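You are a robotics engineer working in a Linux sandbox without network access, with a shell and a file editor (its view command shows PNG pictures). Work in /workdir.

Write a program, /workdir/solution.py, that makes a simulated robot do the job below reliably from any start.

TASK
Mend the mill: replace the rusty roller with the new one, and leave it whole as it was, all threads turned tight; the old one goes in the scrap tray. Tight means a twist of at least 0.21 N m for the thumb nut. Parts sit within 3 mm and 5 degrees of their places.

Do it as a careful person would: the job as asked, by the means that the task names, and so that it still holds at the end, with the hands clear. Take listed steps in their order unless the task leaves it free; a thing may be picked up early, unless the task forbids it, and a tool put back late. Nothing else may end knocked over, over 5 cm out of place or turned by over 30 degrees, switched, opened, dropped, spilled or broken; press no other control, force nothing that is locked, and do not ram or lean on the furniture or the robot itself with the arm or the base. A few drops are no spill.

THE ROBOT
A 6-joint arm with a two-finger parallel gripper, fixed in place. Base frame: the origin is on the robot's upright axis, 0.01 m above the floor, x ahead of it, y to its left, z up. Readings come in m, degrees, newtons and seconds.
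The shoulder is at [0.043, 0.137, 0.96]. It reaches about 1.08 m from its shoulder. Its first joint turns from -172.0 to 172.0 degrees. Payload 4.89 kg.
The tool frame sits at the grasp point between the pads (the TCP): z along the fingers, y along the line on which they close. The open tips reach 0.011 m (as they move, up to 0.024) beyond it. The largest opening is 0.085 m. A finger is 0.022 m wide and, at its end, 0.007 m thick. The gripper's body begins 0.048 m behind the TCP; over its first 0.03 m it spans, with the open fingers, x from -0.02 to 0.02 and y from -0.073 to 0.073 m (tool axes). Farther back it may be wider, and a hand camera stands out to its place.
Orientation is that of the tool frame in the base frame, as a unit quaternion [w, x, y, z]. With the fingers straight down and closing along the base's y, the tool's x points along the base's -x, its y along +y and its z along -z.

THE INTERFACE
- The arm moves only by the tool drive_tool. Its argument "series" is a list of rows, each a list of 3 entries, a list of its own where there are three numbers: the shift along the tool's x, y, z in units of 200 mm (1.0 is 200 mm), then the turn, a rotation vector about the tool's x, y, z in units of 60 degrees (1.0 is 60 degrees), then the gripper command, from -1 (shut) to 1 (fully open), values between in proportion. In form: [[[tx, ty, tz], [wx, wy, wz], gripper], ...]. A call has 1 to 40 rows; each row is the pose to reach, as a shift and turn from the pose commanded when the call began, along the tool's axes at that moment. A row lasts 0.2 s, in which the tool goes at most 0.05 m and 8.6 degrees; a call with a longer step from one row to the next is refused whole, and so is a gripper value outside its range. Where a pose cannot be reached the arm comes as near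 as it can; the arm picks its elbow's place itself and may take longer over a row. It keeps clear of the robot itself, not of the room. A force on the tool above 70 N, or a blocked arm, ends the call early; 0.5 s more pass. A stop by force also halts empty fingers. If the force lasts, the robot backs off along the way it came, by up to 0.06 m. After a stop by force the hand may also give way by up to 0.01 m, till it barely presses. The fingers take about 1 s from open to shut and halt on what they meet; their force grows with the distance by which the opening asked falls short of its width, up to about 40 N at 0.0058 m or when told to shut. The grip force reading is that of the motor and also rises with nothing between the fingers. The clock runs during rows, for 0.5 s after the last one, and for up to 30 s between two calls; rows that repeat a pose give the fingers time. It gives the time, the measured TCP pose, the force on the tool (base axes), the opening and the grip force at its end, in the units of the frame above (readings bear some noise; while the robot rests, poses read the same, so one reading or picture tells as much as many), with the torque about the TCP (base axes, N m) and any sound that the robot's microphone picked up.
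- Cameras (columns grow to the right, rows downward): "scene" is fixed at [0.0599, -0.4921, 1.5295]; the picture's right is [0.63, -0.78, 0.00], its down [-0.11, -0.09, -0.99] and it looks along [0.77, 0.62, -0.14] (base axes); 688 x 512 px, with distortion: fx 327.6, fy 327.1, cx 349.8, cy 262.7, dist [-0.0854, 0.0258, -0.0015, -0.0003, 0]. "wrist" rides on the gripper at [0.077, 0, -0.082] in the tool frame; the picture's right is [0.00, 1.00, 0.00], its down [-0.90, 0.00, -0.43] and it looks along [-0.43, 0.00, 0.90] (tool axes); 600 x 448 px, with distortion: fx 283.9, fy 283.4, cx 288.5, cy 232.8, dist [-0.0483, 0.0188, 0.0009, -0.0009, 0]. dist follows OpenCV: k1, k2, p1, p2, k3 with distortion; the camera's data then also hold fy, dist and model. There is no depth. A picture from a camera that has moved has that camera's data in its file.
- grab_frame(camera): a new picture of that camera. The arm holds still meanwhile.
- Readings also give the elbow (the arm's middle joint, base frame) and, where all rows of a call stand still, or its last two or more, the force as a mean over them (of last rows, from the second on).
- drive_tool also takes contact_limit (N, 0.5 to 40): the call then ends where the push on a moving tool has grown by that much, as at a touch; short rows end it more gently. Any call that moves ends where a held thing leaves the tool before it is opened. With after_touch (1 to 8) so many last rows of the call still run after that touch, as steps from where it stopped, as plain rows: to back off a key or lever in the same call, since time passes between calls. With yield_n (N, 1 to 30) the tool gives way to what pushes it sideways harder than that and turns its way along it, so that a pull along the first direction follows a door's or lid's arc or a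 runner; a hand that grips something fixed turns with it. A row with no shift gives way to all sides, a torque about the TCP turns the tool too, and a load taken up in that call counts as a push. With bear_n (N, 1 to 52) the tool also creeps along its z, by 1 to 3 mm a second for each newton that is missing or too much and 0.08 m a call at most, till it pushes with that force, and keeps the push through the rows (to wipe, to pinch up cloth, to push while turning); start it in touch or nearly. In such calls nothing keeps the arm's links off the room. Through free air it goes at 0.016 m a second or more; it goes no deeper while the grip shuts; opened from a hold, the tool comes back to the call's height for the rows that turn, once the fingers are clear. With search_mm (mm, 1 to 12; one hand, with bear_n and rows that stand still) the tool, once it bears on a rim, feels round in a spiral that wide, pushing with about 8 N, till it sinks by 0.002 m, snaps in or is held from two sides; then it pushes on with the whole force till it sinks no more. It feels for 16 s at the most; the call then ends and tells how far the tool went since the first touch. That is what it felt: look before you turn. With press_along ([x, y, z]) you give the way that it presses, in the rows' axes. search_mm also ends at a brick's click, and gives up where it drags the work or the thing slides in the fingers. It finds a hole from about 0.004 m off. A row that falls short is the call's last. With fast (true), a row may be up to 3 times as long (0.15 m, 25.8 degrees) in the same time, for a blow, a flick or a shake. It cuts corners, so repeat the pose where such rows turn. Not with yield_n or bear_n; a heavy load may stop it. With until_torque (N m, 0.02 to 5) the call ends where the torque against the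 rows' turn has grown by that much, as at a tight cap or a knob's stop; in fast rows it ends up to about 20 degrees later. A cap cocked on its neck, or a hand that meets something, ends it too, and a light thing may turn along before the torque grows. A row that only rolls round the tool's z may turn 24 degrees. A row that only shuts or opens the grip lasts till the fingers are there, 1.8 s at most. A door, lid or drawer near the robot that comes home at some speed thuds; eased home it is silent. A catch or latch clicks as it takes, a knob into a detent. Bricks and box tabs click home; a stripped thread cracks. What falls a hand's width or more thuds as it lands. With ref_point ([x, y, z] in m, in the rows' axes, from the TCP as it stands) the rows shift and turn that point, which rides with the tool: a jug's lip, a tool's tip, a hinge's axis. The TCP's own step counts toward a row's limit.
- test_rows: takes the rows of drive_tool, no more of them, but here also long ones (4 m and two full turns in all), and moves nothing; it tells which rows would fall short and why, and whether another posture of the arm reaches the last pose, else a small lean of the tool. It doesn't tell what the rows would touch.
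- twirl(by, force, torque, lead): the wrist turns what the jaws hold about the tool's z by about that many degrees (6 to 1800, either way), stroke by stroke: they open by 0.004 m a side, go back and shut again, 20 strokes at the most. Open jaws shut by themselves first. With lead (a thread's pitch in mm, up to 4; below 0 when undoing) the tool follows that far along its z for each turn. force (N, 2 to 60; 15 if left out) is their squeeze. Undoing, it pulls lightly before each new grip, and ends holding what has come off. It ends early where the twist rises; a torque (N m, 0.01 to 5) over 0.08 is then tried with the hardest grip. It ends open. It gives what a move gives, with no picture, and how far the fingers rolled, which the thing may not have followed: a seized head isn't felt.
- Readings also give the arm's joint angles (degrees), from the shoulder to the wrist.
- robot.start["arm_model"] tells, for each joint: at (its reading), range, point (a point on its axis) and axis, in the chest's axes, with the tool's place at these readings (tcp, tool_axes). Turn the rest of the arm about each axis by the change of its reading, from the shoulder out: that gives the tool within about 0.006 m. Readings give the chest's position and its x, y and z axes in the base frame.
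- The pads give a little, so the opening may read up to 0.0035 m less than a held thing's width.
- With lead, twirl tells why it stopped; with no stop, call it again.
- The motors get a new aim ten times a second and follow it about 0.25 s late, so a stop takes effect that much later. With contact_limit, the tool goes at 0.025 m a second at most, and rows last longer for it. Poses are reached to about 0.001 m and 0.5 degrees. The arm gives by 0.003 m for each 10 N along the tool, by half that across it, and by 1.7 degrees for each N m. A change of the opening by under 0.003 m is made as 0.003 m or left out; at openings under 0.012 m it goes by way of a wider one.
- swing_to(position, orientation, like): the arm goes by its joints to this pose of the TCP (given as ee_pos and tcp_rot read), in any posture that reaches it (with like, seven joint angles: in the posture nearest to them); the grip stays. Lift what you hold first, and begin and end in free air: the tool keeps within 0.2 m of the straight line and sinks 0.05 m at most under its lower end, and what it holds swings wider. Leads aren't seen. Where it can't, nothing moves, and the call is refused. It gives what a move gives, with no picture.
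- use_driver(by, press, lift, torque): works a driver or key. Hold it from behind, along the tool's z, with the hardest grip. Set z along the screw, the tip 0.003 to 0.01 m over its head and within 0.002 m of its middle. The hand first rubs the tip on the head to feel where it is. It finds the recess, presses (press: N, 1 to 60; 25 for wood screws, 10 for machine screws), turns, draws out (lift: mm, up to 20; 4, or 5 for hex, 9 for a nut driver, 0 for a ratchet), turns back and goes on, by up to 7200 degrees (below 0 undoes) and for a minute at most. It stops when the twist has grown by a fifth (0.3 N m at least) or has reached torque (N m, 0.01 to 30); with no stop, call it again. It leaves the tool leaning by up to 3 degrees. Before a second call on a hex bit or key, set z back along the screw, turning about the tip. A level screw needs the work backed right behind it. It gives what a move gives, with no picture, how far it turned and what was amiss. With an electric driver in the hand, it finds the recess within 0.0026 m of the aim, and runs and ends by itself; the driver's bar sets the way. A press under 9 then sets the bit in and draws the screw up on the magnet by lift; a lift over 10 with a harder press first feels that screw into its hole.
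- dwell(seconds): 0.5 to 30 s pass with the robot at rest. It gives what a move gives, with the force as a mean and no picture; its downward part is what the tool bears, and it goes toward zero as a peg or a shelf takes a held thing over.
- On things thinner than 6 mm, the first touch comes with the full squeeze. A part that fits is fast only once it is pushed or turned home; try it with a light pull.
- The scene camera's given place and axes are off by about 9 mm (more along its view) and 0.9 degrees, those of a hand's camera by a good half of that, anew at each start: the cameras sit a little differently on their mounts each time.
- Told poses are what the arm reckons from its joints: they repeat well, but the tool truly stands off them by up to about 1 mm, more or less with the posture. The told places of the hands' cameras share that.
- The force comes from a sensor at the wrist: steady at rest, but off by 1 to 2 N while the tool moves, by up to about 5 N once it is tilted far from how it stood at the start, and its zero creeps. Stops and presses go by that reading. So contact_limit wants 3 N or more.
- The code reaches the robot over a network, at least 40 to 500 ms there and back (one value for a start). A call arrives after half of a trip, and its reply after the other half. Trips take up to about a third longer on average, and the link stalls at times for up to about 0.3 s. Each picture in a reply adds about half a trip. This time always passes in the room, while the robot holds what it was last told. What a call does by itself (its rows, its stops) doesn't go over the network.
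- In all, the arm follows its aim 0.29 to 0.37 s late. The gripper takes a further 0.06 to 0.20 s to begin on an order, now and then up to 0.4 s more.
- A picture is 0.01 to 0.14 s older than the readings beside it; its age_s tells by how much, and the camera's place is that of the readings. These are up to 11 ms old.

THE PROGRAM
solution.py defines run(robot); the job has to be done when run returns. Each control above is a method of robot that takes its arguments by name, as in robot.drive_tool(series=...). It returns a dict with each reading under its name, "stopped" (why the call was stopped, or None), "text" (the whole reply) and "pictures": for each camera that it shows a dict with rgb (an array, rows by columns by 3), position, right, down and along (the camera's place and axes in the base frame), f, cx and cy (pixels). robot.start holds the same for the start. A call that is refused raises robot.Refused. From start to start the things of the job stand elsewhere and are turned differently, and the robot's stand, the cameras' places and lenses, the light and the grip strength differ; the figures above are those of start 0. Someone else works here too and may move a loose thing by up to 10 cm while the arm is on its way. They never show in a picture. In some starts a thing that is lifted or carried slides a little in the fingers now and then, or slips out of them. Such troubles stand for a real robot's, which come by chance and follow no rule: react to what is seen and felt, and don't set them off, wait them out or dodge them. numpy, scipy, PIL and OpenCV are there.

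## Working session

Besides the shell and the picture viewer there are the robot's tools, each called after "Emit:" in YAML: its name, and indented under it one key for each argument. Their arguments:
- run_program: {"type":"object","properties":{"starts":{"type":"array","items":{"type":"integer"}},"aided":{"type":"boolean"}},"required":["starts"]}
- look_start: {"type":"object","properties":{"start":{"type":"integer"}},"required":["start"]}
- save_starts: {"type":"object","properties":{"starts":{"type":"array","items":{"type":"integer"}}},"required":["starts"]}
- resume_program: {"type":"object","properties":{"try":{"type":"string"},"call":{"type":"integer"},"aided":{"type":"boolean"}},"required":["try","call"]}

Start 0 reads:
clock: 0.0
ee_pos: [0.5477, 0.1964, 1.1291]
tcp_rot: [0.0, 0.0, 1.0, 0.0]
contact_force: [0.2, 0.1, 0.1]
torque: [-0.02, 0.01, 0.01]
gripper_width: 0.0852
gripper_force: 0.0
joint angles: [7.2, 2.2, 0.0, 89.7, 92.0, 90.0, 7.2]
elbow: [0.0759, 0.0089, 1.385]
chest position: [-0.0002, -0.0001, 0.96]
chest axes: [[1.0, 0.0, 0.0], [0.0, 1.0, 0.0], [0.0, 0.0, 1.0]]
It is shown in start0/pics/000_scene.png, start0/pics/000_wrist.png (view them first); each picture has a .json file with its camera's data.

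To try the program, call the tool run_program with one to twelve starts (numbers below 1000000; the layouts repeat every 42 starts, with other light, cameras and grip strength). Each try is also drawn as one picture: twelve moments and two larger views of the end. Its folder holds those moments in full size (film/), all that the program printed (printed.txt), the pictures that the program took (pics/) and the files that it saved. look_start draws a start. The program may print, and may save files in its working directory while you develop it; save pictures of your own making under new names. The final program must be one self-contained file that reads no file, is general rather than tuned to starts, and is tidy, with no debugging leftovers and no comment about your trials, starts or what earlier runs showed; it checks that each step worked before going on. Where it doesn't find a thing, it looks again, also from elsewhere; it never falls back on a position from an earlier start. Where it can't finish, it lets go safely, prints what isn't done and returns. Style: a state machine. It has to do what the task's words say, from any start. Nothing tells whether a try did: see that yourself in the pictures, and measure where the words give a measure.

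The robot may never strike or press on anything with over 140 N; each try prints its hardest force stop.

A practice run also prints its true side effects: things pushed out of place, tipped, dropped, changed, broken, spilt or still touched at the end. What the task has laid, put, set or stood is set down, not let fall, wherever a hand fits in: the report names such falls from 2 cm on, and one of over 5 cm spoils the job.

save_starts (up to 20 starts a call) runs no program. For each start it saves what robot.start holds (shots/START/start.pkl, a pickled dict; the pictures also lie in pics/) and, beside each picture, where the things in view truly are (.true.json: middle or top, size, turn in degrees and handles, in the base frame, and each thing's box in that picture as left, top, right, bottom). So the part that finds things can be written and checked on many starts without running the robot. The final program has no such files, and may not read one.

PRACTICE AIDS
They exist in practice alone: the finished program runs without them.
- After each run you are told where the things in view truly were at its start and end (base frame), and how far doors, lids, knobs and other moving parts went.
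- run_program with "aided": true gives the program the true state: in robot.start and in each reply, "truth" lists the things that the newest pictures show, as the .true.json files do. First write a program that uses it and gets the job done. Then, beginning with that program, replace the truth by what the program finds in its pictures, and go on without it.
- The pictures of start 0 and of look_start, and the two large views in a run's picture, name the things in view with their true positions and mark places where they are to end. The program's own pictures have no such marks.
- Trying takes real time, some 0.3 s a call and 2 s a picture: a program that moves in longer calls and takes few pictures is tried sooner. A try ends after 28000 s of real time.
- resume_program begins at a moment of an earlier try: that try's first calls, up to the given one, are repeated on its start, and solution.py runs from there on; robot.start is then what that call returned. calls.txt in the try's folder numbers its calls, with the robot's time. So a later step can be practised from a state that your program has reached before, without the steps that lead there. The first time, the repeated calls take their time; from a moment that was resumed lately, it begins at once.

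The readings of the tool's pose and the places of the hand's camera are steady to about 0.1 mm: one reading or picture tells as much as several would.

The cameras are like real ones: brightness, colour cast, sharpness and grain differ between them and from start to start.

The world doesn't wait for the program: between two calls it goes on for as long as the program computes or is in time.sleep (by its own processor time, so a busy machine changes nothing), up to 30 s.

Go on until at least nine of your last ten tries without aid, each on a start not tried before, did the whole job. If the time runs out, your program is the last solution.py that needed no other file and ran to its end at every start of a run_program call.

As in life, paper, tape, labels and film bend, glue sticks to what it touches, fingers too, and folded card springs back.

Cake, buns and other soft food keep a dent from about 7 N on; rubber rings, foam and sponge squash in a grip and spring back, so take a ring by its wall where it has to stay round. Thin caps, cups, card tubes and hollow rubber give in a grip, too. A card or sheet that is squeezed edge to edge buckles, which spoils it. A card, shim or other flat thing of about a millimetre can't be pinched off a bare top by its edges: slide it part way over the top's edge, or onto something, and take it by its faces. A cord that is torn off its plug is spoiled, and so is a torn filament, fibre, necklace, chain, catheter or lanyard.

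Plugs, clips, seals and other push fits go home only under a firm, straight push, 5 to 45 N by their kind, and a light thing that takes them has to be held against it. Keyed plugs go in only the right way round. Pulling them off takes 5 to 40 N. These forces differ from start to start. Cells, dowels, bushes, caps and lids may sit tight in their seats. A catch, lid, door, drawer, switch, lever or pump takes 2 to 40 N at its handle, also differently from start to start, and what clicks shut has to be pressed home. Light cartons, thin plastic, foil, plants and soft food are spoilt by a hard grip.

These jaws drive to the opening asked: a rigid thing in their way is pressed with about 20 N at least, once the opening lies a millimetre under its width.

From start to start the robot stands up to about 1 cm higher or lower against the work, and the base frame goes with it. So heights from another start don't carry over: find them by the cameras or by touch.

View /workdir/start0/pics/000_scene.png

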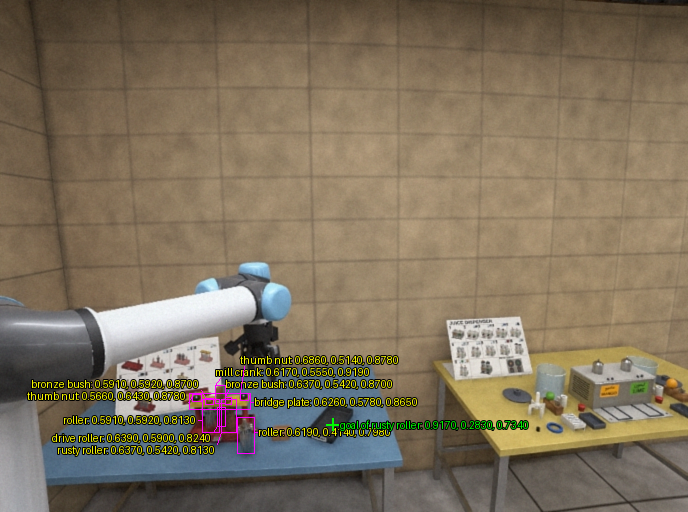

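View /workdir/start0/pics/000_wrist.png

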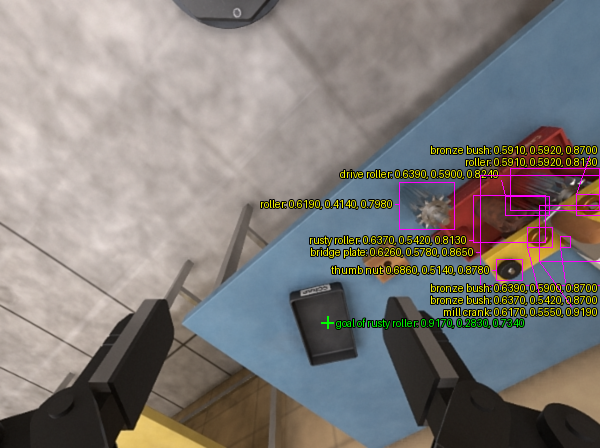

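```bash
cd /workdir; find . -type f | head -50; cat start0/pics/*.json; nproc; free -g; python3 -V
```

```text
./start0/pics/000_scene.png
./start0/pics/000_wrist.json
./start0/pics/000_scene.json
./start0/pics/000_wrist.png
{"position": [0.0599, -0.4921, 1.5295], "right": [0.6254, -0.7803, 0.0], "down": [-0.1061, -0.0851, -0.9907], "along": [0.773, 0.6196, -0.136], "f": 327.6, "cx": 349.8, "cy": 262.7, "fy": 327.1, "dist": [-0.0854, 0.0258, -0.0015, -0.0003, 0], "model": "radial", "age_s": 0.028}{"position": [0.4717, 0.1961, 1.212], "right": [-0.0012, 1.0, 0.0001], "down": [0.9034, 0.001, 0.4288], "along": [0.4288, 0.0007, -0.9034], "f": 283.9, "cx": 288.5, "cy": 232.8, "fy": 283.4, "dist": [-0.0483, 0.0188, 0.0009, -0.0009, 0], "model": "radial", "age_s": 0.025}2
               total        used        free      shared  buff/cache   available
Mem:               3           0           3           0           0           3
Swap:              0           0           0
Python 3.13.15
```

Emit:
save_starts:
  starts: [0,1,2,3,4,5,6,7,8,9,10,11,12,13,14,15,16,17,18,19]

```text
shots/0: start.pkl, pics/000_scene.true.json, pics/000_wrist.true.json
shots/1: start.pkl, pics/000_scene.true.json, pics/000_wrist.true.json
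shots/2: start.pkl, pics/000_scene.true.json, pics/000_wrist.true.json
shots/3: start.pkl, pics/000_scene.true.json, pics/000_wrist.true.json
shots/4: start.pkl, pics/000_scene.true.json, pics/000_wrist.true.json
shots/5: start.pkl, pics/000_scene.true.json, pics/000_wrist.true.json
shots/6: start.pkl, pics/000_scene.true.json, pics/000_wrist.true.json
shots/7: start.pkl, pics/000_scene.true.json, pics/000_wrist.true.json
shots/8: start.pkl, pics/000_scene.true.json, pics/000_wrist.true.json
shots/9: start.pkl, pics/000_scene.true.json, pics/000_wrist.true.json
shots/10: start.pkl, pics/000_scene.true.json, pics/000_wrist.true.json
shots/11: start.pkl, pics/000_scene.true.json, pics/000_wrist.true.json
shots/12: start.pkl, pics/000_scene.true.json, pics/000_wrist.true.json
shots/13: start.pkl, pics/000_scene.true.json, pics/000_wrist.true.json
shots/14: start.pkl, pics/000_scene.true.json, pics/000_wrist.true.json
shots/15: start.pkl, pics/000_scene.true.json, pics/000_wrist.true.json
shots/16: start.pkl, pics/000_scene.true.json, pics/000_wrist.true.json
shots/17: start.pkl, pics/000_scene.true.json, pics/000_wrist.true.json
shots/18: start.pkl, pics/000_scene.true.json, pics/000_wrist.true.json
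shots/19: start.pkl, pics/000_scene.true.json, pics/000_wrist.true.json
```

Emit:
look_start:
  start: 1

```text
clock: 0.0
ee_pos: [-0.2383, 0.4062, 1.0795]
tcp_rot: [0.0, 0.0, 1.0, 0.001]
contact_force: [0.1, 0.2, 0.3]
torque: [-0.02, 0.01, 0.0]
gripper_width: 0.0852
gripper_force: 0.2
joint angles: [110.9, -0.2, 0.0, 99.5, 99.4, 90.0, 110.9]
elbow: [0.0539, -0.0042, 1.3848]
chest position: [0.0, 0.0001, 0.9602]
chest axes: [[1.0, -0.0005, 0.0], [0.0005, 1.0, 0.0], [0.0, 0.0, 1.0]]
pictures: runs/002_start1/pics/000_scene.png, runs/002_start1/pics/000_wrist.png
```

```bash
cd /workdir; cat shots/0/pics/000_scene.true.json; echo; cat shots/0/pics/000_wrist.true.json; echo; ls shots/0/pics; python3 -c "
import pickle
d=pickle.load(open('shots/0/start.pkl','rb'))
for k,v in d.items():
    if k!='pictures': print(k, v)
for k,v in d['pictures'].items(): print(k, {a:(b if a!='rgb' else b.shape) for a,b in v.items()})
"; pip list 2>/dev/null
```

```text
{"time_s": 0.0, "things": [{"name": "drive roller", "centre": [0.639, 0.59, 0.824], "size": [0.054, 0.054, 0.157], "yaw": -32.0, "tilt": 0, "foot_top_z": [0.745, 0.903], "box": [217, 407, 225, 426]}, {"name": "roller", "centre": [0.591, 0.592, 0.813], "size": [0.054, 0.054, 0.136], "yaw": -47.0, "tilt": 0, "foot_top_z": [0.745, 0.881], "box": [202, 399, 219, 432]}, {"name": "roller", "centre": [0.619, 0.414, 0.798], "size": [0.054, 0.054, 0.136], "yaw": 164.0, "tilt": 0, "foot_top_z": [0.73, 0.866], "box": [237, 417, 254, 453]}, {"name": "bridge plate", "centre": [0.626, 0.578, 0.865], "size": [0.21, 0.058, 0.012], "yaw": -47.0, "tilt": 0, "foot_top_z": [0.859, 0.871], "box": [189, 393, 250, 409]}, {"name": "bronze bush", "centre": [0.639, 0.59, 0.87], "size": [0.025, 0.025, 0.022], "yaw": -47.0, "tilt": 0, "foot_top_z": [0.859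, 0.882]}, {"name": "bronze bush", "centre": [0.591, 0.592, 0.87], "size": [0.025, 0.025, 0.022], "yaw": -47.0, "tilt": 0, "foot_top_z": [0.859, 0.881], "box": [205, 398, 213, 404]}, {"name": "bronze bush", "centre": [0.637, 0.542, 0.87], "size": [0.025, 0.025, 0.022], "yaw": -47.0, "tilt": 0, "foot_top_z": [0.859, 0.881], "box": [225, 397, 231, 404]}, {"name": "mill crank", "centre": [0.617, 0.555, 0.919], "size": [0.103, 0.026, 0.078], "yaw": -122.0, "tilt": 3, "foot_top_z": [0.878, 0.961], "box": [215, 385, 225, 403]}, {"name": "thumb nut", "centre": [0.566, 0.643, 0.878], "size": [0.029, 0.029, 0.014], "yaw": -47.0, "tilt": 0, "foot_top_z": [0.871, 0.885], "box": [192, 394, 201, 401]}, {"name": "thumb nut", "centre": [0.686, 0.514, 0.878], "size": [0.029, 0.029, 0.014], "yaw": -47.0, "tilt": 0, "foot_top_z": [0.871, 0.885], "box": [240, 393, 248, 400]}, {"name": "rusty roller", "centre": [0.637, 0.542, 0.813], "size": [0.054, 0.054, 0.136], "yaw": -47.0, "tilt": 0, "foot_top_z": [0.745, 0.881], "box": [221, 399, 236, 432]}, {"name": "scrap tray", "top": [0.917, 0.283, 0.734], "size": [0.1, 0.19], "yaw": -75.0}]}
{"time_s": 0.0, "things": [{"name": "drive roller", "centre": [0.639, 0.59, 0.824], "size": [0.054, 0.054, 0.157], "yaw": -32.0, "tilt": 0, "foot_top_z": [0.745, 0.903], "box": [505, 196, 549, 215]}, {"name": "roller", "centre": [0.591, 0.592, 0.813], "size": [0.054, 0.054, 0.136], "yaw": -47.0, "tilt": 0, "foot_top_z": [0.745, 0.881], "box": [510, 168, 599, 210]}, {"name": "roller", "centre": [0.619, 0.414, 0.798], "size": [0.054, 0.054, 0.136], "yaw": 164.0, "tilt": 0, "foot_top_z": [0.73, 0.866], "box": [399, 182, 454, 229]}, {"name": "bridge plate", "centre": [0.626, 0.578, 0.865], "size": [0.21, 0.058, 0.012], "yaw": -47.0, "tilt": 0, "foot_top_z": [0.859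, 0.871], "box": [480, 175, 603, 285]}, {"name": "bronze bush", "centre": [0.639, 0.59, 0.87], "size": [0.025, 0.025, 0.022], "yaw": -47.0, "tilt": 0, "foot_top_z": [0.859, 0.882], "box": [560, 236, 570, 247]}, {"name": "bronze bush", "centre": [0.591, 0.592, 0.87], "size": [0.025, 0.025, 0.022], "yaw": -47.0, "tilt": 0, "foot_top_z": [0.859, 0.881], "box": [576, 194, 603, 215]}, {"name": "bronze bush", "centre": [0.637, 0.542, 0.87], "size": [0.025, 0.025, 0.022], "yaw": -47.0, "tilt": 0, "foot_top_z": [0.859, 0.881], "box": [527, 227, 552, 247]}, {"name": "mill crank", "centre": [0.617, 0.555, 0.919], "size": [0.103, 0.026, 0.078], "yaw": -122.0, "tilt": 3, "foot_top_z": [0.878, 0.961], "box": [539, 205, 603, 261]}, {"name": "thumb nut", "centre": [0.566, 0.643, 0.878], "size": [0.029, 0.029, 0.014], "yaw": -47.0, "tilt": 0, "foot_top_z": [0.871, 0.885]}, {"name": "thumb nut", "centre": [0.686, 0.514, 0.878], "size": [0.029, 0.029, 0.014], "yaw": -47.0, "tilt": 0, "foot_top_z": [0.871, 0.885], "box": [496, 259, 522, 280]}, {"name": "rusty roller", "centre": [0.637, 0.542, 0.813], "size": [0.054, 0.054, 0.136], "yaw": -47.0, "tilt": 0, "foot_top_z": [0.745, 0.881], "box": [473, 195, 545, 242]}, {"name": "scrap tray", "top": [0.917, 0.283, 0.734], "size": [0.1, 0.19], "yaw": -75.0}]}
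000_scene.json
000_scene.png
000_scene.true.json
000_wrist.json
000_wrist.png
000_wrist.true.json
stopped None
text clock: 0.0
ee_pos: [0.5477, 0.1964, 1.1291]
tcp_rot: [0.0, 0.0, 1.0, 0.0]
contact_force: [0.2, 0.1, 0.1]
torque: [-0.02, 0.01, 0.01]
gripper_width: 0.0852
gripper_force: 0.0
joint angles: [7.2, 2.2, 0.0, 89.7, 92.0, 90.0, 7.2]
elbow: [0.0759, 0.0089, 1.385]
chest position: [-0.0002, -0.0001, 0.96]
chest axes: [[1.0, 0.0, 0.0], [0.0, 1.0, 0.0], [0.0, 0.0, 1.0]]
clock 0.0
ee_pos [0.5477, 0.1964, 1.1291]
tcp_rot [0.0, 0.0, 1.0, 0.0]
contact_force [0.2, 0.1, 0.1]
torque [-0.02, 0.01, 0.01]
gripper_width 0.0852
gripper_force 0.0
joint angles [7.2, 2.2, 0.0, 89.7, 92.0, 90.0, 7.2]
elbow [0.0759, 0.0089, 1.385]
chest position [-0.0002, -0.0001, 0.96]
chest axes [[1.0, 0.0, 0.0], [0.0, 1.0, 0.0], [0.0, 0.0, 1.0]]
arm_model {'at': [7.18, 2.25, 0.0, 89.73, 91.98, 90.01, 7.18], 'range': [[-170.0, 170.0], [-95.0, 112.0], [0.0, 0.0], [2.0, 164.0], [-66.0, 273.0], [-170.0, 170.0], [-175.0, 175.0]], 'point': [[0.06, 0.0, 0.0], [0.0427, 0.1369, 0.0], [0.0427, 0.1369, 0.0], [0.0757, 0.009, 0.4247], [0.4644, 0.058, 0.4111], [0.4485, 0.184, 0.4111], [0.5477, 0.1965, 0.3111]], 'axis': [[0.0, 0.0, 1.0], [-0.125, 0.9922, 0.0], [0.0, 0.0, 0.0], [-0.125, 0.9922, 0.0], [0.125, -0.9922, 0.0], [-0.9922, -0.125, 0.0], [0.0, -0.0002, -1.0]], 'slides': [False, False, False, False, False, False, False], 'tcp': [0.5477, 0.1965, 0.1691], 'tool_axes': [[-1.0, 0.0, 0.0], [0.0, 1.0, -0.0002], [0.0, -0.0002, -1.0]]}
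scene {'position': array([ 0.0599, -0.4921,  1.5295]), 'right': array([ 0.6254, -0.7803,  0.    ]), 'down': array([-0.1061, -0.0851, -0.9907]), 'along': array([ 0.773 ,  0.6196, -0.136 ]), 'f': 327.6, 'cx': 349.8, 'cy': 262.7, 'fy': 327.1, 'dist': array([-0.0854,  0.0258, -0.0015, -0.0003,  0.    ]), 'model': 'radial', 'age_s': 0.028, 'rgb': (512, 688, 3)}
wrist {'position': array([0.4717, 0.1961, 1.212 ]), 'right': array([-1.2e-03,  1.0e+00,  1.0e-04]), 'down': array([0.9034, 0.001 , 0.4288]), 'along': array([ 4.288e-01,  7.000e-04, -9.034e-01]), 'f': 283.9, 'cx': 288.5, 'cy': 232.8, 'fy': 283.4, 'dist': array([-0.0483,  0.0188,  0.0009, -0.0009,  0.    ]), 'model': 'radial', 'age_s': 0.025, 'rgb': (448, 600, 3)}
```

View /workdir/runs/002_start1/pics/000_scene.png

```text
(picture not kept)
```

View /workdir/runs/002_start1/pics/000_wrist.png

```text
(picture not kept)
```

Emit:
save_starts:
  starts: [20,21,22,23,24,25,26,27,28,29,30,31,32,33,34,35,36,37,38,39]

```text
shots/20: start.pkl, pics/000_scene.true.json, pics/000_wrist.true.json
shots/21: start.pkl, pics/000_scene.true.json, pics/000_wrist.true.json
shots/22: start.pkl, pics/000_scene.true.json, pics/000_wrist.true.json
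shots/23: start.pkl, pics/000_scene.true.json, pics/000_wrist.true.json
shots/24: start.pkl, pics/000_scene.true.json, pics/000_wrist.true.json
shots/25: start.pkl, pics/000_scene.true.json, pics/000_wrist.true.json
shots/26: start.pkl, pics/000_scene.true.json, pics/000_wrist.true.json
shots/27: start.pkl, pics/000_scene.true.json, pics/000_wrist.true.json
shots/28: start.pkl, pics/000_scene.true.json, pics/000_wrist.true.json
shots/29: start.pkl, pics/000_scene.true.json, pics/000_wrist.true.json
shots/30: start.pkl, pics/000_scene.true.json, pics/000_wrist.true.json
shots/31: start.pkl, pics/000_scene.true.json, pics/000_wrist.true.json
shots/32: start.pkl, pics/000_scene.true.json, pics/000_wrist.true.json
shots/33: start.pkl, pics/000_scene.true.json, pics/000_wrist.true.json
shots/34: start.pkl, pics/000_scene.true.json, pics/000_wrist.true.json
shots/35: start.pkl, pics/000_scene.true.json, pics/000_wrist.true.json
shots/36: start.pkl, pics/000_scene.true.json, pics/000_wrist.true.json
shots/37: start.pkl, pics/000_scene.true.json, pics/000_wrist.true.json
shots/38: start.pkl, pics/000_scene.true.json, pics/000_wrist.true.json
shots/39: start.pkl, pics/000_scene.true.json, pics/000_wrist.true.json
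```

```bash
cd /workdir; ls; cat > summ.py <<'E'
import json,pickle,glob,os,numpy as np
for s in range(42):
    if not os.path.exists(f'shots/{s}'): continue
    d=pickle.load(open(f'shots/{s}/start.pkl','rb'))
    th={}
    for c in ('scene','wrist'):
        for t in json.load(open(f'shots/{s}/pics/000_{c}.true.json'))['things']:
            th[(t['name'],tuple(t.get('centre',t.get('top'))))]=t
    th=list(th.values())
    b=[t for t in th if t['name']=='bridge plate']
    print('---',s,'ee',d['ee_pos'],d['tcp_rot'],'cam',d['pictures']['scene']['position'], d['pictures']['wrist']['rgb'].shape,d['pictures']['wrist']['f'])
    if not b: print('no bridge',[t['name'] for t in th]);continue
    b=b[0];a=np.radians(b['yaw']);R=np.array([[np.cos(a),np.sin(a),0],[-np.sin(a),np.cos(a),0],[0,0,1]])
    print('bridge',b['centre'],b['yaw'],b['size'],'r %.2f az %.0f'%(np.hypot(*b['centre'][:2]),np.degrees(np.arctan2(b['centre'][1],b['centre'][0]))))
    print('; '.join('%s %s %d'%(t['name'],np.round(1000*R@(np.array(t.get('centre',t.get('top')))-b['centre'])).astype(int),(t['yaw']-b['yaw']+180)%360-180) for t in th if t['name'] not in('bridge plate','bronze bush')))
E
python3 summ.py
```

```text
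pics
runs
shots
start0
--- 0 ee [0.5477, 0.1964, 1.1291] [0.0, 0.0, 1.0, 0.0] cam [ 0.0599 -0.4921  1.5295] (448, 600, 3) 283.9
bridge [0.626, 0.578, 0.865] -47.0 [0.21, 0.058, 0.012] r 0.85 az 43
drive roller [  0  18 -41] 15; roller [-34 -16 -52] 0; roller [ 115 -117  -67] -149; mill crank [ 11 -22  54] -75; thumb nut [-88   0  13] 0; thumb nut [88  0 13] 0; rusty roller [ 34 -17 -52] 0; scrap tray [ 414   12 -131] -28
--- 1 ee [-0.2383, 0.4062, 1.0795] [0.0, 0.0, 1.0, 0.001] cam [0.2156 0.6493 1.531 ] (448, 600, 3) 283.9
bridge [0.08, 0.723, 0.877] 3.0 [0.21, 0.058, 0.012] r 0.73 az 84
drive roller [  1  17 -41] 15; roller [-34 -17 -52] 0; roller [ 98 -94 -67] -139; mill crank [ 11 -23  54] -75; thumb nut [-88   1  13] 0; thumb nut [88 -1 13] 0; rusty roller [ 34 -17 -52] 0; scrap tray [ 343    9 -131] 2
--- 2 ee [0.1161, 0.548, 1.1247] [0.0, 0.0, 1.0, 0.0] cam [ 0.2281 -0.6401  1.3863] (448, 600, 3) 283.9
bridge [0.159, 0.7, 0.881] -7.0 [0.21, 0.058, 0.012] r 0.72 az 77
drive roller [  0  17 -41] 15; roller [-34 -17 -52] 0; roller [ 143 -106  -67] -74; mill crank [ 11 -22  54] -75; thumb nut [-88   0  13] 0; thumb nut [88  1 13] 0; rusty roller [ 34 -16 -52] 0; scrap tray [ 372  -27 -131] 11
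--- 3 ee [0.264, 0.4146, 1.1129] [0.0, 0.0, 1.0, 0.0] cam [ 0.2189 -0.6381  1.3745] (448, 600, 3) 283.9
bridge [0.186, 0.715, 0.873] -6.0 [0.21, 0.058, 0.012] r 0.74 az 75
drive roller [  0  17 -41] 15; roller [-34 -17 -52] 0; roller [166 -67 -67] 165; mill crank [ 10 -22  54] -75; thumb nut [-89   1  13] 0; thumb nut [87  0 13] 0; rusty roller [ 34 -17 -52] 0; scrap tray [ 351  -16 -131] 26
--- 4 ee [0.3738, -0.3226, 1.0948] [0.0, -0.001, 1.0, 0.0] cam [0.3941 0.4896 1.3724] (448, 600, 3) 283.9
bridge [0.473, -0.607, 0.871] -176.0 [0.21, 0.058, 0.012] r 0.77 az -52
drive roller [  0  17 -41] 15; roller [-33 -17 -52] 0; roller [192 -95 -67] -1; mill crank [ 10 -23  54] -75; thumb nut [-87   0  13] 0; thumb nut [88  0 13] 0; rusty roller [ 34 -17 -52] 0; scrap tray [ 366   83 -131] 21
--- 5 ee [0.416, 0.2996, 1.162] [0.0, 0.0, 1.0, 0.0] cam [ 0.2281 -0.6416  1.3692] (448, 600, 3) 283.9
bridge [0.229, 0.737, 0.869] -5.0 [0.21, 0.058, 0.012] r 0.77 az 73
drive roller [  0  17 -42] 15; roller [-34 -17 -52] 0; roller [188  62 -67] -41; mill crank [ 11 -22  53] -75; thumb nut [-88  -1  13] 0; thumb nut [88  0 13] 0; rusty roller [ 34 -17 -52] 0; scrap tray [ 382   56 -131] 14
--- 6 ee [-0.0749, 0.5397, 1.1324] [0.001, 0.0, 1.0, 0.0] cam [ 0.4011 -0.6372  1.3888] (448, 600, 3) 283.9
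bridge [0.193, 0.783, 0.882] -6.0 [0.21, 0.058, 0.012] r 0.81 az 76
drive roller [  0  17 -41] 15; roller [-33 -17 -52] 0; roller [250 110 -67] -16; mill crank [ 10 -22  54] -75; thumb nut [-88   1  13] 0; rusty roller [ 34 -18 -52] 0; scrap tray [ 379  -58 -131] 14
--- 7 ee [0.3283, 0.4044, 1.0757] [0.0, 0.0, 1.0, 0.0] cam [ 0.4072 -0.6415  1.3683] (448, 600, 3) 283.9
bridge [0.543, 0.513, 0.869] -39.0 [0.21, 0.058, 0.012] r 0.75 az 43
drive roller [  0  16 -42] 15; roller [-35 -18 -52] 0; roller [ 76  89 -67] 84; mill crank [ 11 -23  53] -75; thumb nut [-88  -1  13] 0; thumb nut [88 -1 13] 0; rusty roller [ 34 -18 -52] 0; scrap tray [ 372   24 -131] 11
--- 8 ee [0.3533, -0.2998, 1.1418] [0.0, 0.0, 1.0, 0.0] cam [ 0.0613 -0.6488  1.532 ] (448, 600, 3) 283.9
bridge [0.856, -0.151, 0.872] -91.0 [0.21, 0.058, 0.012] r 0.87 az -10
drive roller [  1  17 -42] 15; roller [-34 -17 -52] 0; roller [136 114 -67] -66; mill crank [ 10 -23  54] -75; thumb nut [-88   0  13] 0; thumb nut [88  0 13] 0; rusty roller [ 34 -17 -52] 0; scrap tray [ 377   37 -131] 10
--- 9 ee [0.1579, 0.4944, 1.1281] [0.0, 0.0, 1.0, 0.0] cam [ 0.0502 -0.6387  1.3708] (448, 600, 3) 283.9
bridge [0.538, 0.481, 0.871] -45.0 [0.21, 0.058, 0.012] r 0.72 az 42
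drive roller [  0  17 -42] 15; roller [-34 -17 -52] 0; roller [ 215 -140  -67] -175; mill crank [ 10 -23  54] -75; thumb nut [-88   0  13] 0; thumb nut [88 -1 13] 0; rusty roller [ 34 -17 -52] 0; scrap tray [ 350   28 -131] 24
--- 10 ee [0.256, 0.4983, 1.1825] [0.0, 0.0, 1.0, -0.001] cam [0.2245 0.6424 1.3687] (448, 600, 3) 283.9
bridge [0.526, 0.543, 0.872] -41.0 [0.21, 0.058, 0.012] r 0.76 az 46
drive roller [  0  17 -41] 15; roller [-34 -17 -52] 0; roller [362  10 -94] 116; mill crank [ 10 -23  54] -75; thumb nut [-89   0  13] 0; thumb nut [88  0 13] 0; rusty roller [ 34 -17 -52] 0
--- 11 ee [0.2417, 0.5526, 1.0718] [-0.001, 0.0, 1.0, -0.001] cam [ 0.0533 -0.6377  1.3755] (448, 600, 3) 283.9
bridge [0.642, 0.591, 0.869] -45.0 [0.21, 0.058, 0.012] r 0.87 az 43
drive roller [  0  17 -41] 15; roller [-34 -17 -52] 0; roller [182  87 -67] 168; mill crank [ 11 -23  54] -75; thumb nut [-88   0  13] 0; thumb nut [88 -1 13] 0; rusty roller [ 34 -17 -52] 0; scrap tray [ 366  -27 -131] 1
--- 12 ee [0.4442, 0.2703, 1.1569] [0.002, 0.0, 1.0, 0.001] cam [ 0.0583 -0.6404  1.5404] (448, 600, 3) 283.9
bridge [0.489, 0.546, 0.876] -41.0 [0.21, 0.058, 0.012] r 0.73 az 48
drive roller [  0  17 -41] 15; roller [-34 -17 -52] 0; roller [161 -51 -67] 79; mill crank [ 10 -22  54] -75; thumb nut [-89   1  13] 0; thumb nut [88  0 13] 0; rusty roller [ 34 -17 -52] 0; scrap tray [ 338   30 -131] 15
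--- 13 ee [-0.0948, 0.5053, 1.107] [0.0, 0.0, 1.0, 0.002] cam [0.2149 0.5027 1.5234] (448, 600, 3) 283.9
bridge [0.138, 0.848, 0.869] 3.0 [0.21, 0.058, 0.012] r 0.86 az 81
drive roller [  0  17 -42] 15; roller [-34 -17 -52] 0; roller [   3 -145  -67] -68; mill crank [ 11 -23  54] -75; thumb nut [-88   0  13] 0; thumb nut [88  0 13] 0; rusty roller [ 34 -17 -52] 0; scrap tray [ 311   43 -131] 23
--- 14 ee [0.3347, 0.4492, 1.1434] [0.0, 0.0, 1.0, 0.0] cam [ 0.3946 -0.6388  1.374 ] (448, 600, 3) 283.9
bridge [0.542, 0.576, 0.871] -38.0 [0.21, 0.058, 0.012] r 0.79 az 47
drive roller [  0  18 -42] 15; roller [-34 -16 -52] 0; roller [170  -7 -67] 85; mill crank [ 11 -22  54] -75; thumb nut [-88   1  13] 0; thumb nut [88  0 13] 0; rusty roller [ 34 -17 -52] 0; scrap tray [ 353    6 -131] 8
--- 15 ee [0.1049, 0.5097, 1.1454] [0.0, -0.001, 1.0, -0.001] cam [ 0.0579 -0.6408  1.382 ] (448, 600, 3) 283.9
bridge [0.566, 0.588, 0.88] -40.0 [0.21, 0.058, 0.012] r 0.82 az 46
drive roller [  0  17 -41] 15; roller [-34 -17 -52] 0; roller [ 166 -122  -67] -156; mill crank [ 11 -22  54] -75; thumb nut [-88  -1  13] 0; thumb nut [88 -1 13] 0; rusty roller [ 34 -17 -52] 0; scrap tray [ 414  -11 -131] 29
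--- 16 ee [0.3298, 0.3332, 1.1361] [0.0, 0.0, 1.0, 0.0] cam [ 0.2224 -0.4875  1.3836] (448, 600, 3) 283.9
bridge [0.179, 0.766, 0.877] -4.0 [0.21, 0.058, 0.012] r 0.79 az 77
drive roller [  0  17 -42] 15; roller [-34 -17 -52] 0; roller [180  55 -67] -180; mill crank [ 11 -22  54] -75; thumb nut [-88   0  13] 0; thumb nut [88  0 13] 0; rusty roller [ 34 -17 -52] 0; scrap tray [ 364   44 -131] 27
--- 17 ee [0.3966, 0.329, 1.1317] [0.0, 0.0, 1.0, 0.0] cam [ 0.2219 -0.4878  1.3811] (448, 600, 3) 283.9
bridge [0.549, 0.506, 0.878] -45.0 [0.21, 0.058, 0.012] r 0.75 az 43
drive roller [  0  17 -41] 15; roller [-34 -17 -52] 0; roller [139 -81 -67] 97; mill crank [ 11 -22  54] -75; thumb nut [-88  -1  13] 0; thumb nut [88  1 13] 0; rusty roller [ 34 -17 -52] 0; scrap tray [ 412   47 -131] -27
--- 18 ee [-0.1918, 0.4337, 1.1904] [0.0, 0.0, 1.0, -0.001] cam [0.0534 0.5041 1.3734] (448, 600, 3) 283.9
bridge [0.17, 0.712, 0.879] 0.0 [0.21, 0.058, 0.012] r 0.73 az 77
roller [-34 -17 -52] 0; roller [ 148  -64 -111] 131; mill crank [ 10 -22  54] -75; thumb nut [-88   0  13] 0; thumb nut [88  0 13] 0; rusty roller [ 34 -17 -52] 0; scrap tray [ 387  -64 -131] -3
--- 19 ee [-0.0053, 0.5202, 1.12] [0.0, 0.001, 1.0, 0.0] cam [ 0.3938 -0.4888  1.3747] (448, 600, 3) 283.9
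bridge [0.117, 0.842, 0.869] 5.0 [0.21, 0.058, 0.012] r 0.85 az 82
drive roller [ -1  17 -41] 15; roller [-35 -17 -52] 0; roller [167 -69 -67] 155; mill crank [ 10 -22  54] -75; thumb nut [-88   0  13] 0; thumb nut [87  0 13] 0; rusty roller [ 34 -17 -52] 0; scrap tray [ 408  -29 -131] 17
--- 20 ee [0.272, 0.4779, 1.108] [0.0, 0.0, 1.0, 0.0] cam [ 0.2215 -0.4873  1.3791] (448, 600, 3) 283.9
bridge [0.153, 0.777, 0.874] 3.0 [0.21, 0.058, 0.012] r 0.79 az 79
drive roller [  0  17 -41] 15; roller [-34 -16 -52] 0; roller [  29 -103  -67] 10; mill crank [ 11 -23  54] -75; thumb nut [-88   1  13] 0; thumb nut [88  0 13] 0; rusty roller [ 34 -17 -52] 0; scrap tray [ 367   48 -131] 0
--- 21 ee [0.1996, 0.4188, 1.0771] [0.0, 0.0, 1.0, 0.0] cam [0.4012 0.6442 1.524 ] (448, 600, 3) 283.9
bridge [0.654, 0.566, 0.869] -43.0 [0.21, 0.058, 0.012] r 0.86 az 41
drive roller [  0  16 -41] 15; roller [-34 -18 -52] 0; roller [ -74 -104  -67] 131; mill crank [ 11 -23  54] -75; thumb nut [-88   0  13] 0; thumb nut [88  0 13] 0; rusty roller [ 34 -17 -52] 0; scrap tray [ 176 -121 -131] 91
--- 22 ee [-0.1581, 0.4476, 1.1728] [0.0, 0.001, 1.0, 0.0] cam [ 0.3975 -0.6389  1.3665] (448, 600, 3) 283.9
bridge [0.09, 0.867, 0.866] 5.0 [0.21, 0.058, 0.012] r 0.87 az 84
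drive roller [  0  17 -41] 15; roller [-34 -17 -52] 0; roller [135 -32 -88] 41; mill crank [ 11 -22  54] -75; thumb nut [-87   1  13] 0; thumb nut [88  0 13] 0; rusty roller [ 35 -17 -52] 0; scrap tray [ 392   -9 -131] 9
--- 23 ee [0.2141, 0.518, 1.1032] [0.0, 0.0, 1.0, 0.0] cam [ 0.2151 -0.6382  1.3866] (448, 600, 3) 283.9
bridge [0.236, 0.685, 0.881] -5.0 [0.21, 0.058, 0.012] r 0.72 az 71
drive roller [  1  17 -41] 15; roller [-34 -17 -52] 0; roller [155 -99 -67] -95; mill crank [ 10 -23  54] -75; thumb nut [-88   0  13] 0; thumb nut [88 -1 13] 0; rusty roller [ 34 -18 -52] 0; scrap tray [ 353   18 -131] 39
--- 24 ee [0.4514, 0.332, 1.1676] [-0.001, 0.0, 1.0, 0.0] cam [ 0.0584 -0.6438  1.3748] (448, 600, 3) 283.9
bridge [0.524, 0.498, 0.876] -42.0 [0.21, 0.058, 0.012] r 0.72 az 44
drive roller [ -1  17 -41] 15; roller [-34 -17 -52] 0; roller [ 148  -72 -110] -35; mill crank [ 11 -23  54] -75; thumb nut [-88   0  13] 0; thumb nut [88  0 13] 0; rusty roller [ 34 -17 -52] 0; scrap tray [ 380  -50 -131] 24
--- 25 ee [0.4282, 0.3445, 1.0795] [0.0, 0.0, 1.0, 0.0] cam [ 0.2164 -0.6408  1.3633] (448, 600, 3) 283.9
bridge [0.108, 0.706, 0.866] -7.0 [0.21, 0.058, 0.012] r 0.71 az 81
drive roller [  0  17 -42] 15; roller [-34 -17 -53] 0; roller [ 187 -118  -68] 128; mill crank [ 11 -23  53] -75; thumb nut [-88  -1  13] 0; thumb nut [88  1 13] 0; rusty roller [ 34 -17 -53] 0; scrap tray [ 411  -11 -131] 25
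--- 26 ee [0.5568, 0.0619, 1.0904] [0.0, 0.0, 1.0, -0.001] cam [0.059  0.644  1.5407] (448, 600, 3) 283.9
bridge [0.542, 0.52, 0.882] -38.0 [0.21, 0.058, 0.012] r 0.75 az 44
roller [-35 -17 -52] 0; roller [ 215 -143 -110] 12; mill crank [ 10 -23  53] -75; thumb nut [-88   0  13] 0; thumb nut [87 -1 13] 0; rusty roller [ 34 -18 -52] 0; scrap tray [ 360   -2 -131] 9
--- 27 ee [-0.1357, 0.5298, 1.1032] [0.0, 0.001, 1.0, 0.0] cam [0.0503 0.648  1.5298] (448, 600, 3) 283.9
bridge [0.077, 0.753, 0.877] 4.0 [0.21, 0.058, 0.012] r 0.76 az 84
roller [-33 -17 -53] 0; roller [-33  99 -68] -24; mill crank [ 11 -22  53] -75; thumb nut [-87   0  13] 0; thumb nut [88  0 13] 0; rusty roller [ 34 -16 -53] 0; scrap tray [ 352  -35 -131] -9
--- 28 ee [0.4934, 0.1584, 1.1105] [0.0, -0.002, 1.0, 0.001] cam [0.2276 0.645  1.5358] (448, 600, 3) 283.9
bridge [0.611, 0.528, 0.879] -39.0 [0.21, 0.058, 0.012] r 0.81 az 41
drive roller [  0  17 -42] 15; roller [-34 -17 -52] 0; roller [162 -90 -67] 42; mill crank [ 10 -22  54] -75; thumb nut [-87   0  13] 0; thumb nut [88 -1 13] 0; rusty roller [ 34 -17 -52] 0; scrap tray [ 425  -10 -131] 0
--- 29 ee [0.5605, -0.0127, 1.0766] [0.0, 0.0, 1.0, 0.0] cam [ 0.0585 -0.4919  1.3711] (448, 600, 3) 283.9
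bridge [0.612, 0.533, 0.87] -38.0 [0.21, 0.058, 0.012] r 0.81 az 41
drive roller [  0  18 -41] 15; roller [-34 -16 -52] 0; roller [174 107 -67] -157; mill crank [ 11 -22  54] -75; thumb nut [-88   0  13] 0; thumb nut [88  1 13] 0; rusty roller [ 34 -16 -52] 0; scrap tray [ 319   59 -131] 8
--- 30 ee [0.0288, 0.5334, 1.1785] [0.0, 0.0, 1.0, 0.0] cam [0.2218 0.6487 1.5317] (448, 600, 3) 283.9
bridge [0.081, 0.69, 0.878] -6.0 [0.21, 0.058, 0.012] r 0.69 az 83
drive roller [  0  17 -41] 15; roller [-33 -18 -52] 0; roller [170  87 -67] -164; mill crank [ 10 -23  54] -75; thumb nut [-87   0  13] 0; thumb nut [88  0 13] 0; rusty roller [ 34 -18 -52] 0; scrap tray [ 375   66 -131] -5
--- 31 ee [0.3394, 0.2788, 1.1015] [0.0, 0.0, 1.0, 0.0] cam [ 0.0531 -0.6394  1.3771] (448, 600, 3) 283.9
bridge [0.159, 0.693, 0.878] -4.0 [0.21, 0.058, 0.012] r 0.71 az 77
drive roller [  0  17 -42] 15; roller [-34 -17 -53] 0; roller [258 -89 -68] -105; mill crank [ 11 -22  53] -75; thumb nut [-88  -1  13] 0; thumb nut [88  0 13] 0; rusty roller [ 34 -17 -53] 0; scrap tray [ 374  -39 -131] -7
--- 32 ee [0.4093, 0.2754, 1.1149] [-0.001, 0.0, 1.0, 0.0] cam [ 0.0557 -0.4909  1.367 ] (448, 600, 3) 283.9
bridge [0.178, 0.725, 0.868] -1.0 [0.21, 0.058, 0.012] r 0.75 az 76
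drive roller [  0  17 -41] 15; roller [-34 -18 -52] 0; roller [ 139 -114  -67] -49; mill crank [ 11 -23  54] -75; thumb nut [-88  -1  13] 0; thumb nut [88  1 13] 0; rusty roller [ 34 -16 -52] 0; scrap tray [ 383   44 -131] -21
--- 33 ee [0.5487, -0.1134, 1.0866] [0.0, -0.002, 1.0, 0.001] cam [0.4035 0.6411 1.5376] (448, 600, 3) 283.9
bridge [0.712, 0.411, 0.88] -47.0 [0.21, 0.058, 0.012] r 0.82 az 30
drive roller [ -1  17 -41] 15; roller [-34 -17 -52] 0; roller [145  86 -67] 12; mill crank [ 10 -23  54] -75; thumb nut [-88   0  13] 0; thumb nut [88  0 13] 0; rusty roller [ 34 -18 -52] 0; scrap tray [ 395   70 -131] 12
--- 34 ee [0.3781, 0.2641, 1.0879] [0.0, 0.001, 1.0, 0.001] cam [ 0.4073 -0.6404  1.3836] (448, 600, 3) 283.9
bridge [0.545, 0.497, 0.882] -45.0 [0.21, 0.058, 0.012] r 0.74 az 42
drive roller [  0  17 -42] 15; roller [-34 -17 -52] 0; roller [100  81 -67] -174; mill crank [ 11 -23  54] -75; thumb nut [-88   0  13] 0; thumb nut [88 -1 13] 0; rusty roller [ 34 -17 -52] 0; scrap tray [ 393  -41 -131] 31
--- 35 ee [0.3765, 0.3024, 1.1098] [0.001, 0.0, 1.0, 0.0] cam [0.0558 0.5011 1.5197] (448, 600, 3) 283.9
bridge [0.545, 0.649, 0.865] -38.0 [0.21, 0.058, 0.012] r 0.85 az 50
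drive roller [ -1  17 -41] 15; roller [-35 -17 -52] 0; roller [-102 -144  -67] 176; mill crank [ 10 -23  54] -75; thumb nut [-89   0  13] 0; thumb nut [88  0 13] 0; rusty roller [ 34 -17 -52] 0; scrap tray [ 341  -39 -131] 179
--- 36 ee [-0.155, 0.4981, 1.1058] [0.0, 0.0, 1.0, 0.0] cam [ 0.2206 -0.4872  1.3784] (448, 600, 3) 283.9
bridge [0.149, 0.857, 0.873] -7.0 [0.21, 0.058, 0.012] r 0.87 az 80
drive roller [  0  17 -41] 15; roller [-34 -17 -52] 0; roller [236  35 -67] -166; mill crank [ 10 -23  54] -75; thumb nut [-89  -1  13] 0; thumb nut [88  0 13] 0; rusty roller [ 33 -17 -52] 0; scrap tray [ 385  -61 -131] 7
--- 37 ee [0.374, 0.4181, 1.1235] [0.0, 0.0, 1.0, 0.0] cam [ 0.0529 -0.6399  1.3719] (448, 600, 3) 283.9
bridge [0.206, 0.717, 0.873] -6.0 [0.21, 0.058, 0.012] r 0.75 az 74
drive roller [  0  17 -41] 15; roller [-34 -17 -52] 0; roller [221  50 -67] 4; mill crank [ 10 -22  54] -75; thumb nut [-89   1  13] 0; thumb nut [88 -1 13] 0; rusty roller [ 34 -18 -52] 0; scrap tray [ 410   17 -131] 6
--- 38 ee [0.4521, 0.3621, 1.0894] [0.0, 0.0, 1.0, 0.0] cam [0.2275 0.6446 1.5289] (448, 600, 3) 283.9
bridge [0.575, 0.519, 0.872] -45.0 [0.21, 0.058, 0.012] r 0.77 az 42
drive roller [  0  17 -42] 15; roller [-34 -17 -52] 0; roller [ 117 -110  -67] -180; mill crank [ 11 -22  54] -75; thumb nut [-88   1  13] 0; thumb nut [88  0 13] 0; rusty roller [ 34 -17 -52] 0; scrap tray [ 366  -52 -131] 1
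--- 39 ee [0.3544, 0.2655, 1.0903] [-0.001, -0.001, 1.0, 0.0] cam [0.3979 0.6469 1.5378] (448, 600, 3) 283.9
bridge [0.079, 0.794, 0.884] -3.0 [0.21, 0.058, 0.012] r 0.80 az 84
drive roller [  0  17 -41] 15; roller [-34 -17 -52] 0; roller [  36 -144  -67] 82; mill crank [ 10 -22  54] -75; thumb nut [-88   0  13] 0; thumb nut [88  1 13] 0; rusty roller [ 34 -16 -52] 0; scrap tray [ 402   -3 -131] 5
```

Emit:
save_starts:
  starts: [40,41,42,43,52,60,64,66,68,94,102,106,108,110]

```text
shots/40: start.pkl, pics/000_scene.true.json, pics/000_wrist.true.json
shots/41: start.pkl, pics/000_scene.true.json, pics/000_wrist.true.json
shots/42: start.pkl, pics/000_scene.true.json, pics/000_wrist.true.json
shots/43: start.pkl, pics/000_scene.true.json, pics/000_wrist.true.json
shots/52: start.pkl, pics/000_scene.true.json, pics/000_wrist.true.json
shots/60: start.pkl, pics/000_scene.true.json, pics/000_wrist.true.json
shots/64: start.pkl, pics/000_scene.true.json, pics/000_wrist.true.json
shots/66: start.pkl, pics/000_scene.true.json, pics/000_wrist.true.json
shots/68: start.pkl, pics/000_scene.true.json, pics/000_wrist.true.json
shots/94: start.pkl, pics/000_scene.true.json, pics/000_wrist.true.json
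shots/102: start.pkl, pics/000_scene.true.json, pics/000_wrist.true.json
shots/106: start.pkl, pics/000_scene.true.json, pics/000_wrist.true.json
shots/108: start.pkl, pics/000_scene.true.json, pics/000_wrist.true.json
shots/110: start.pkl, pics/000_scene.true.json, pics/000_wrist.true.json
```

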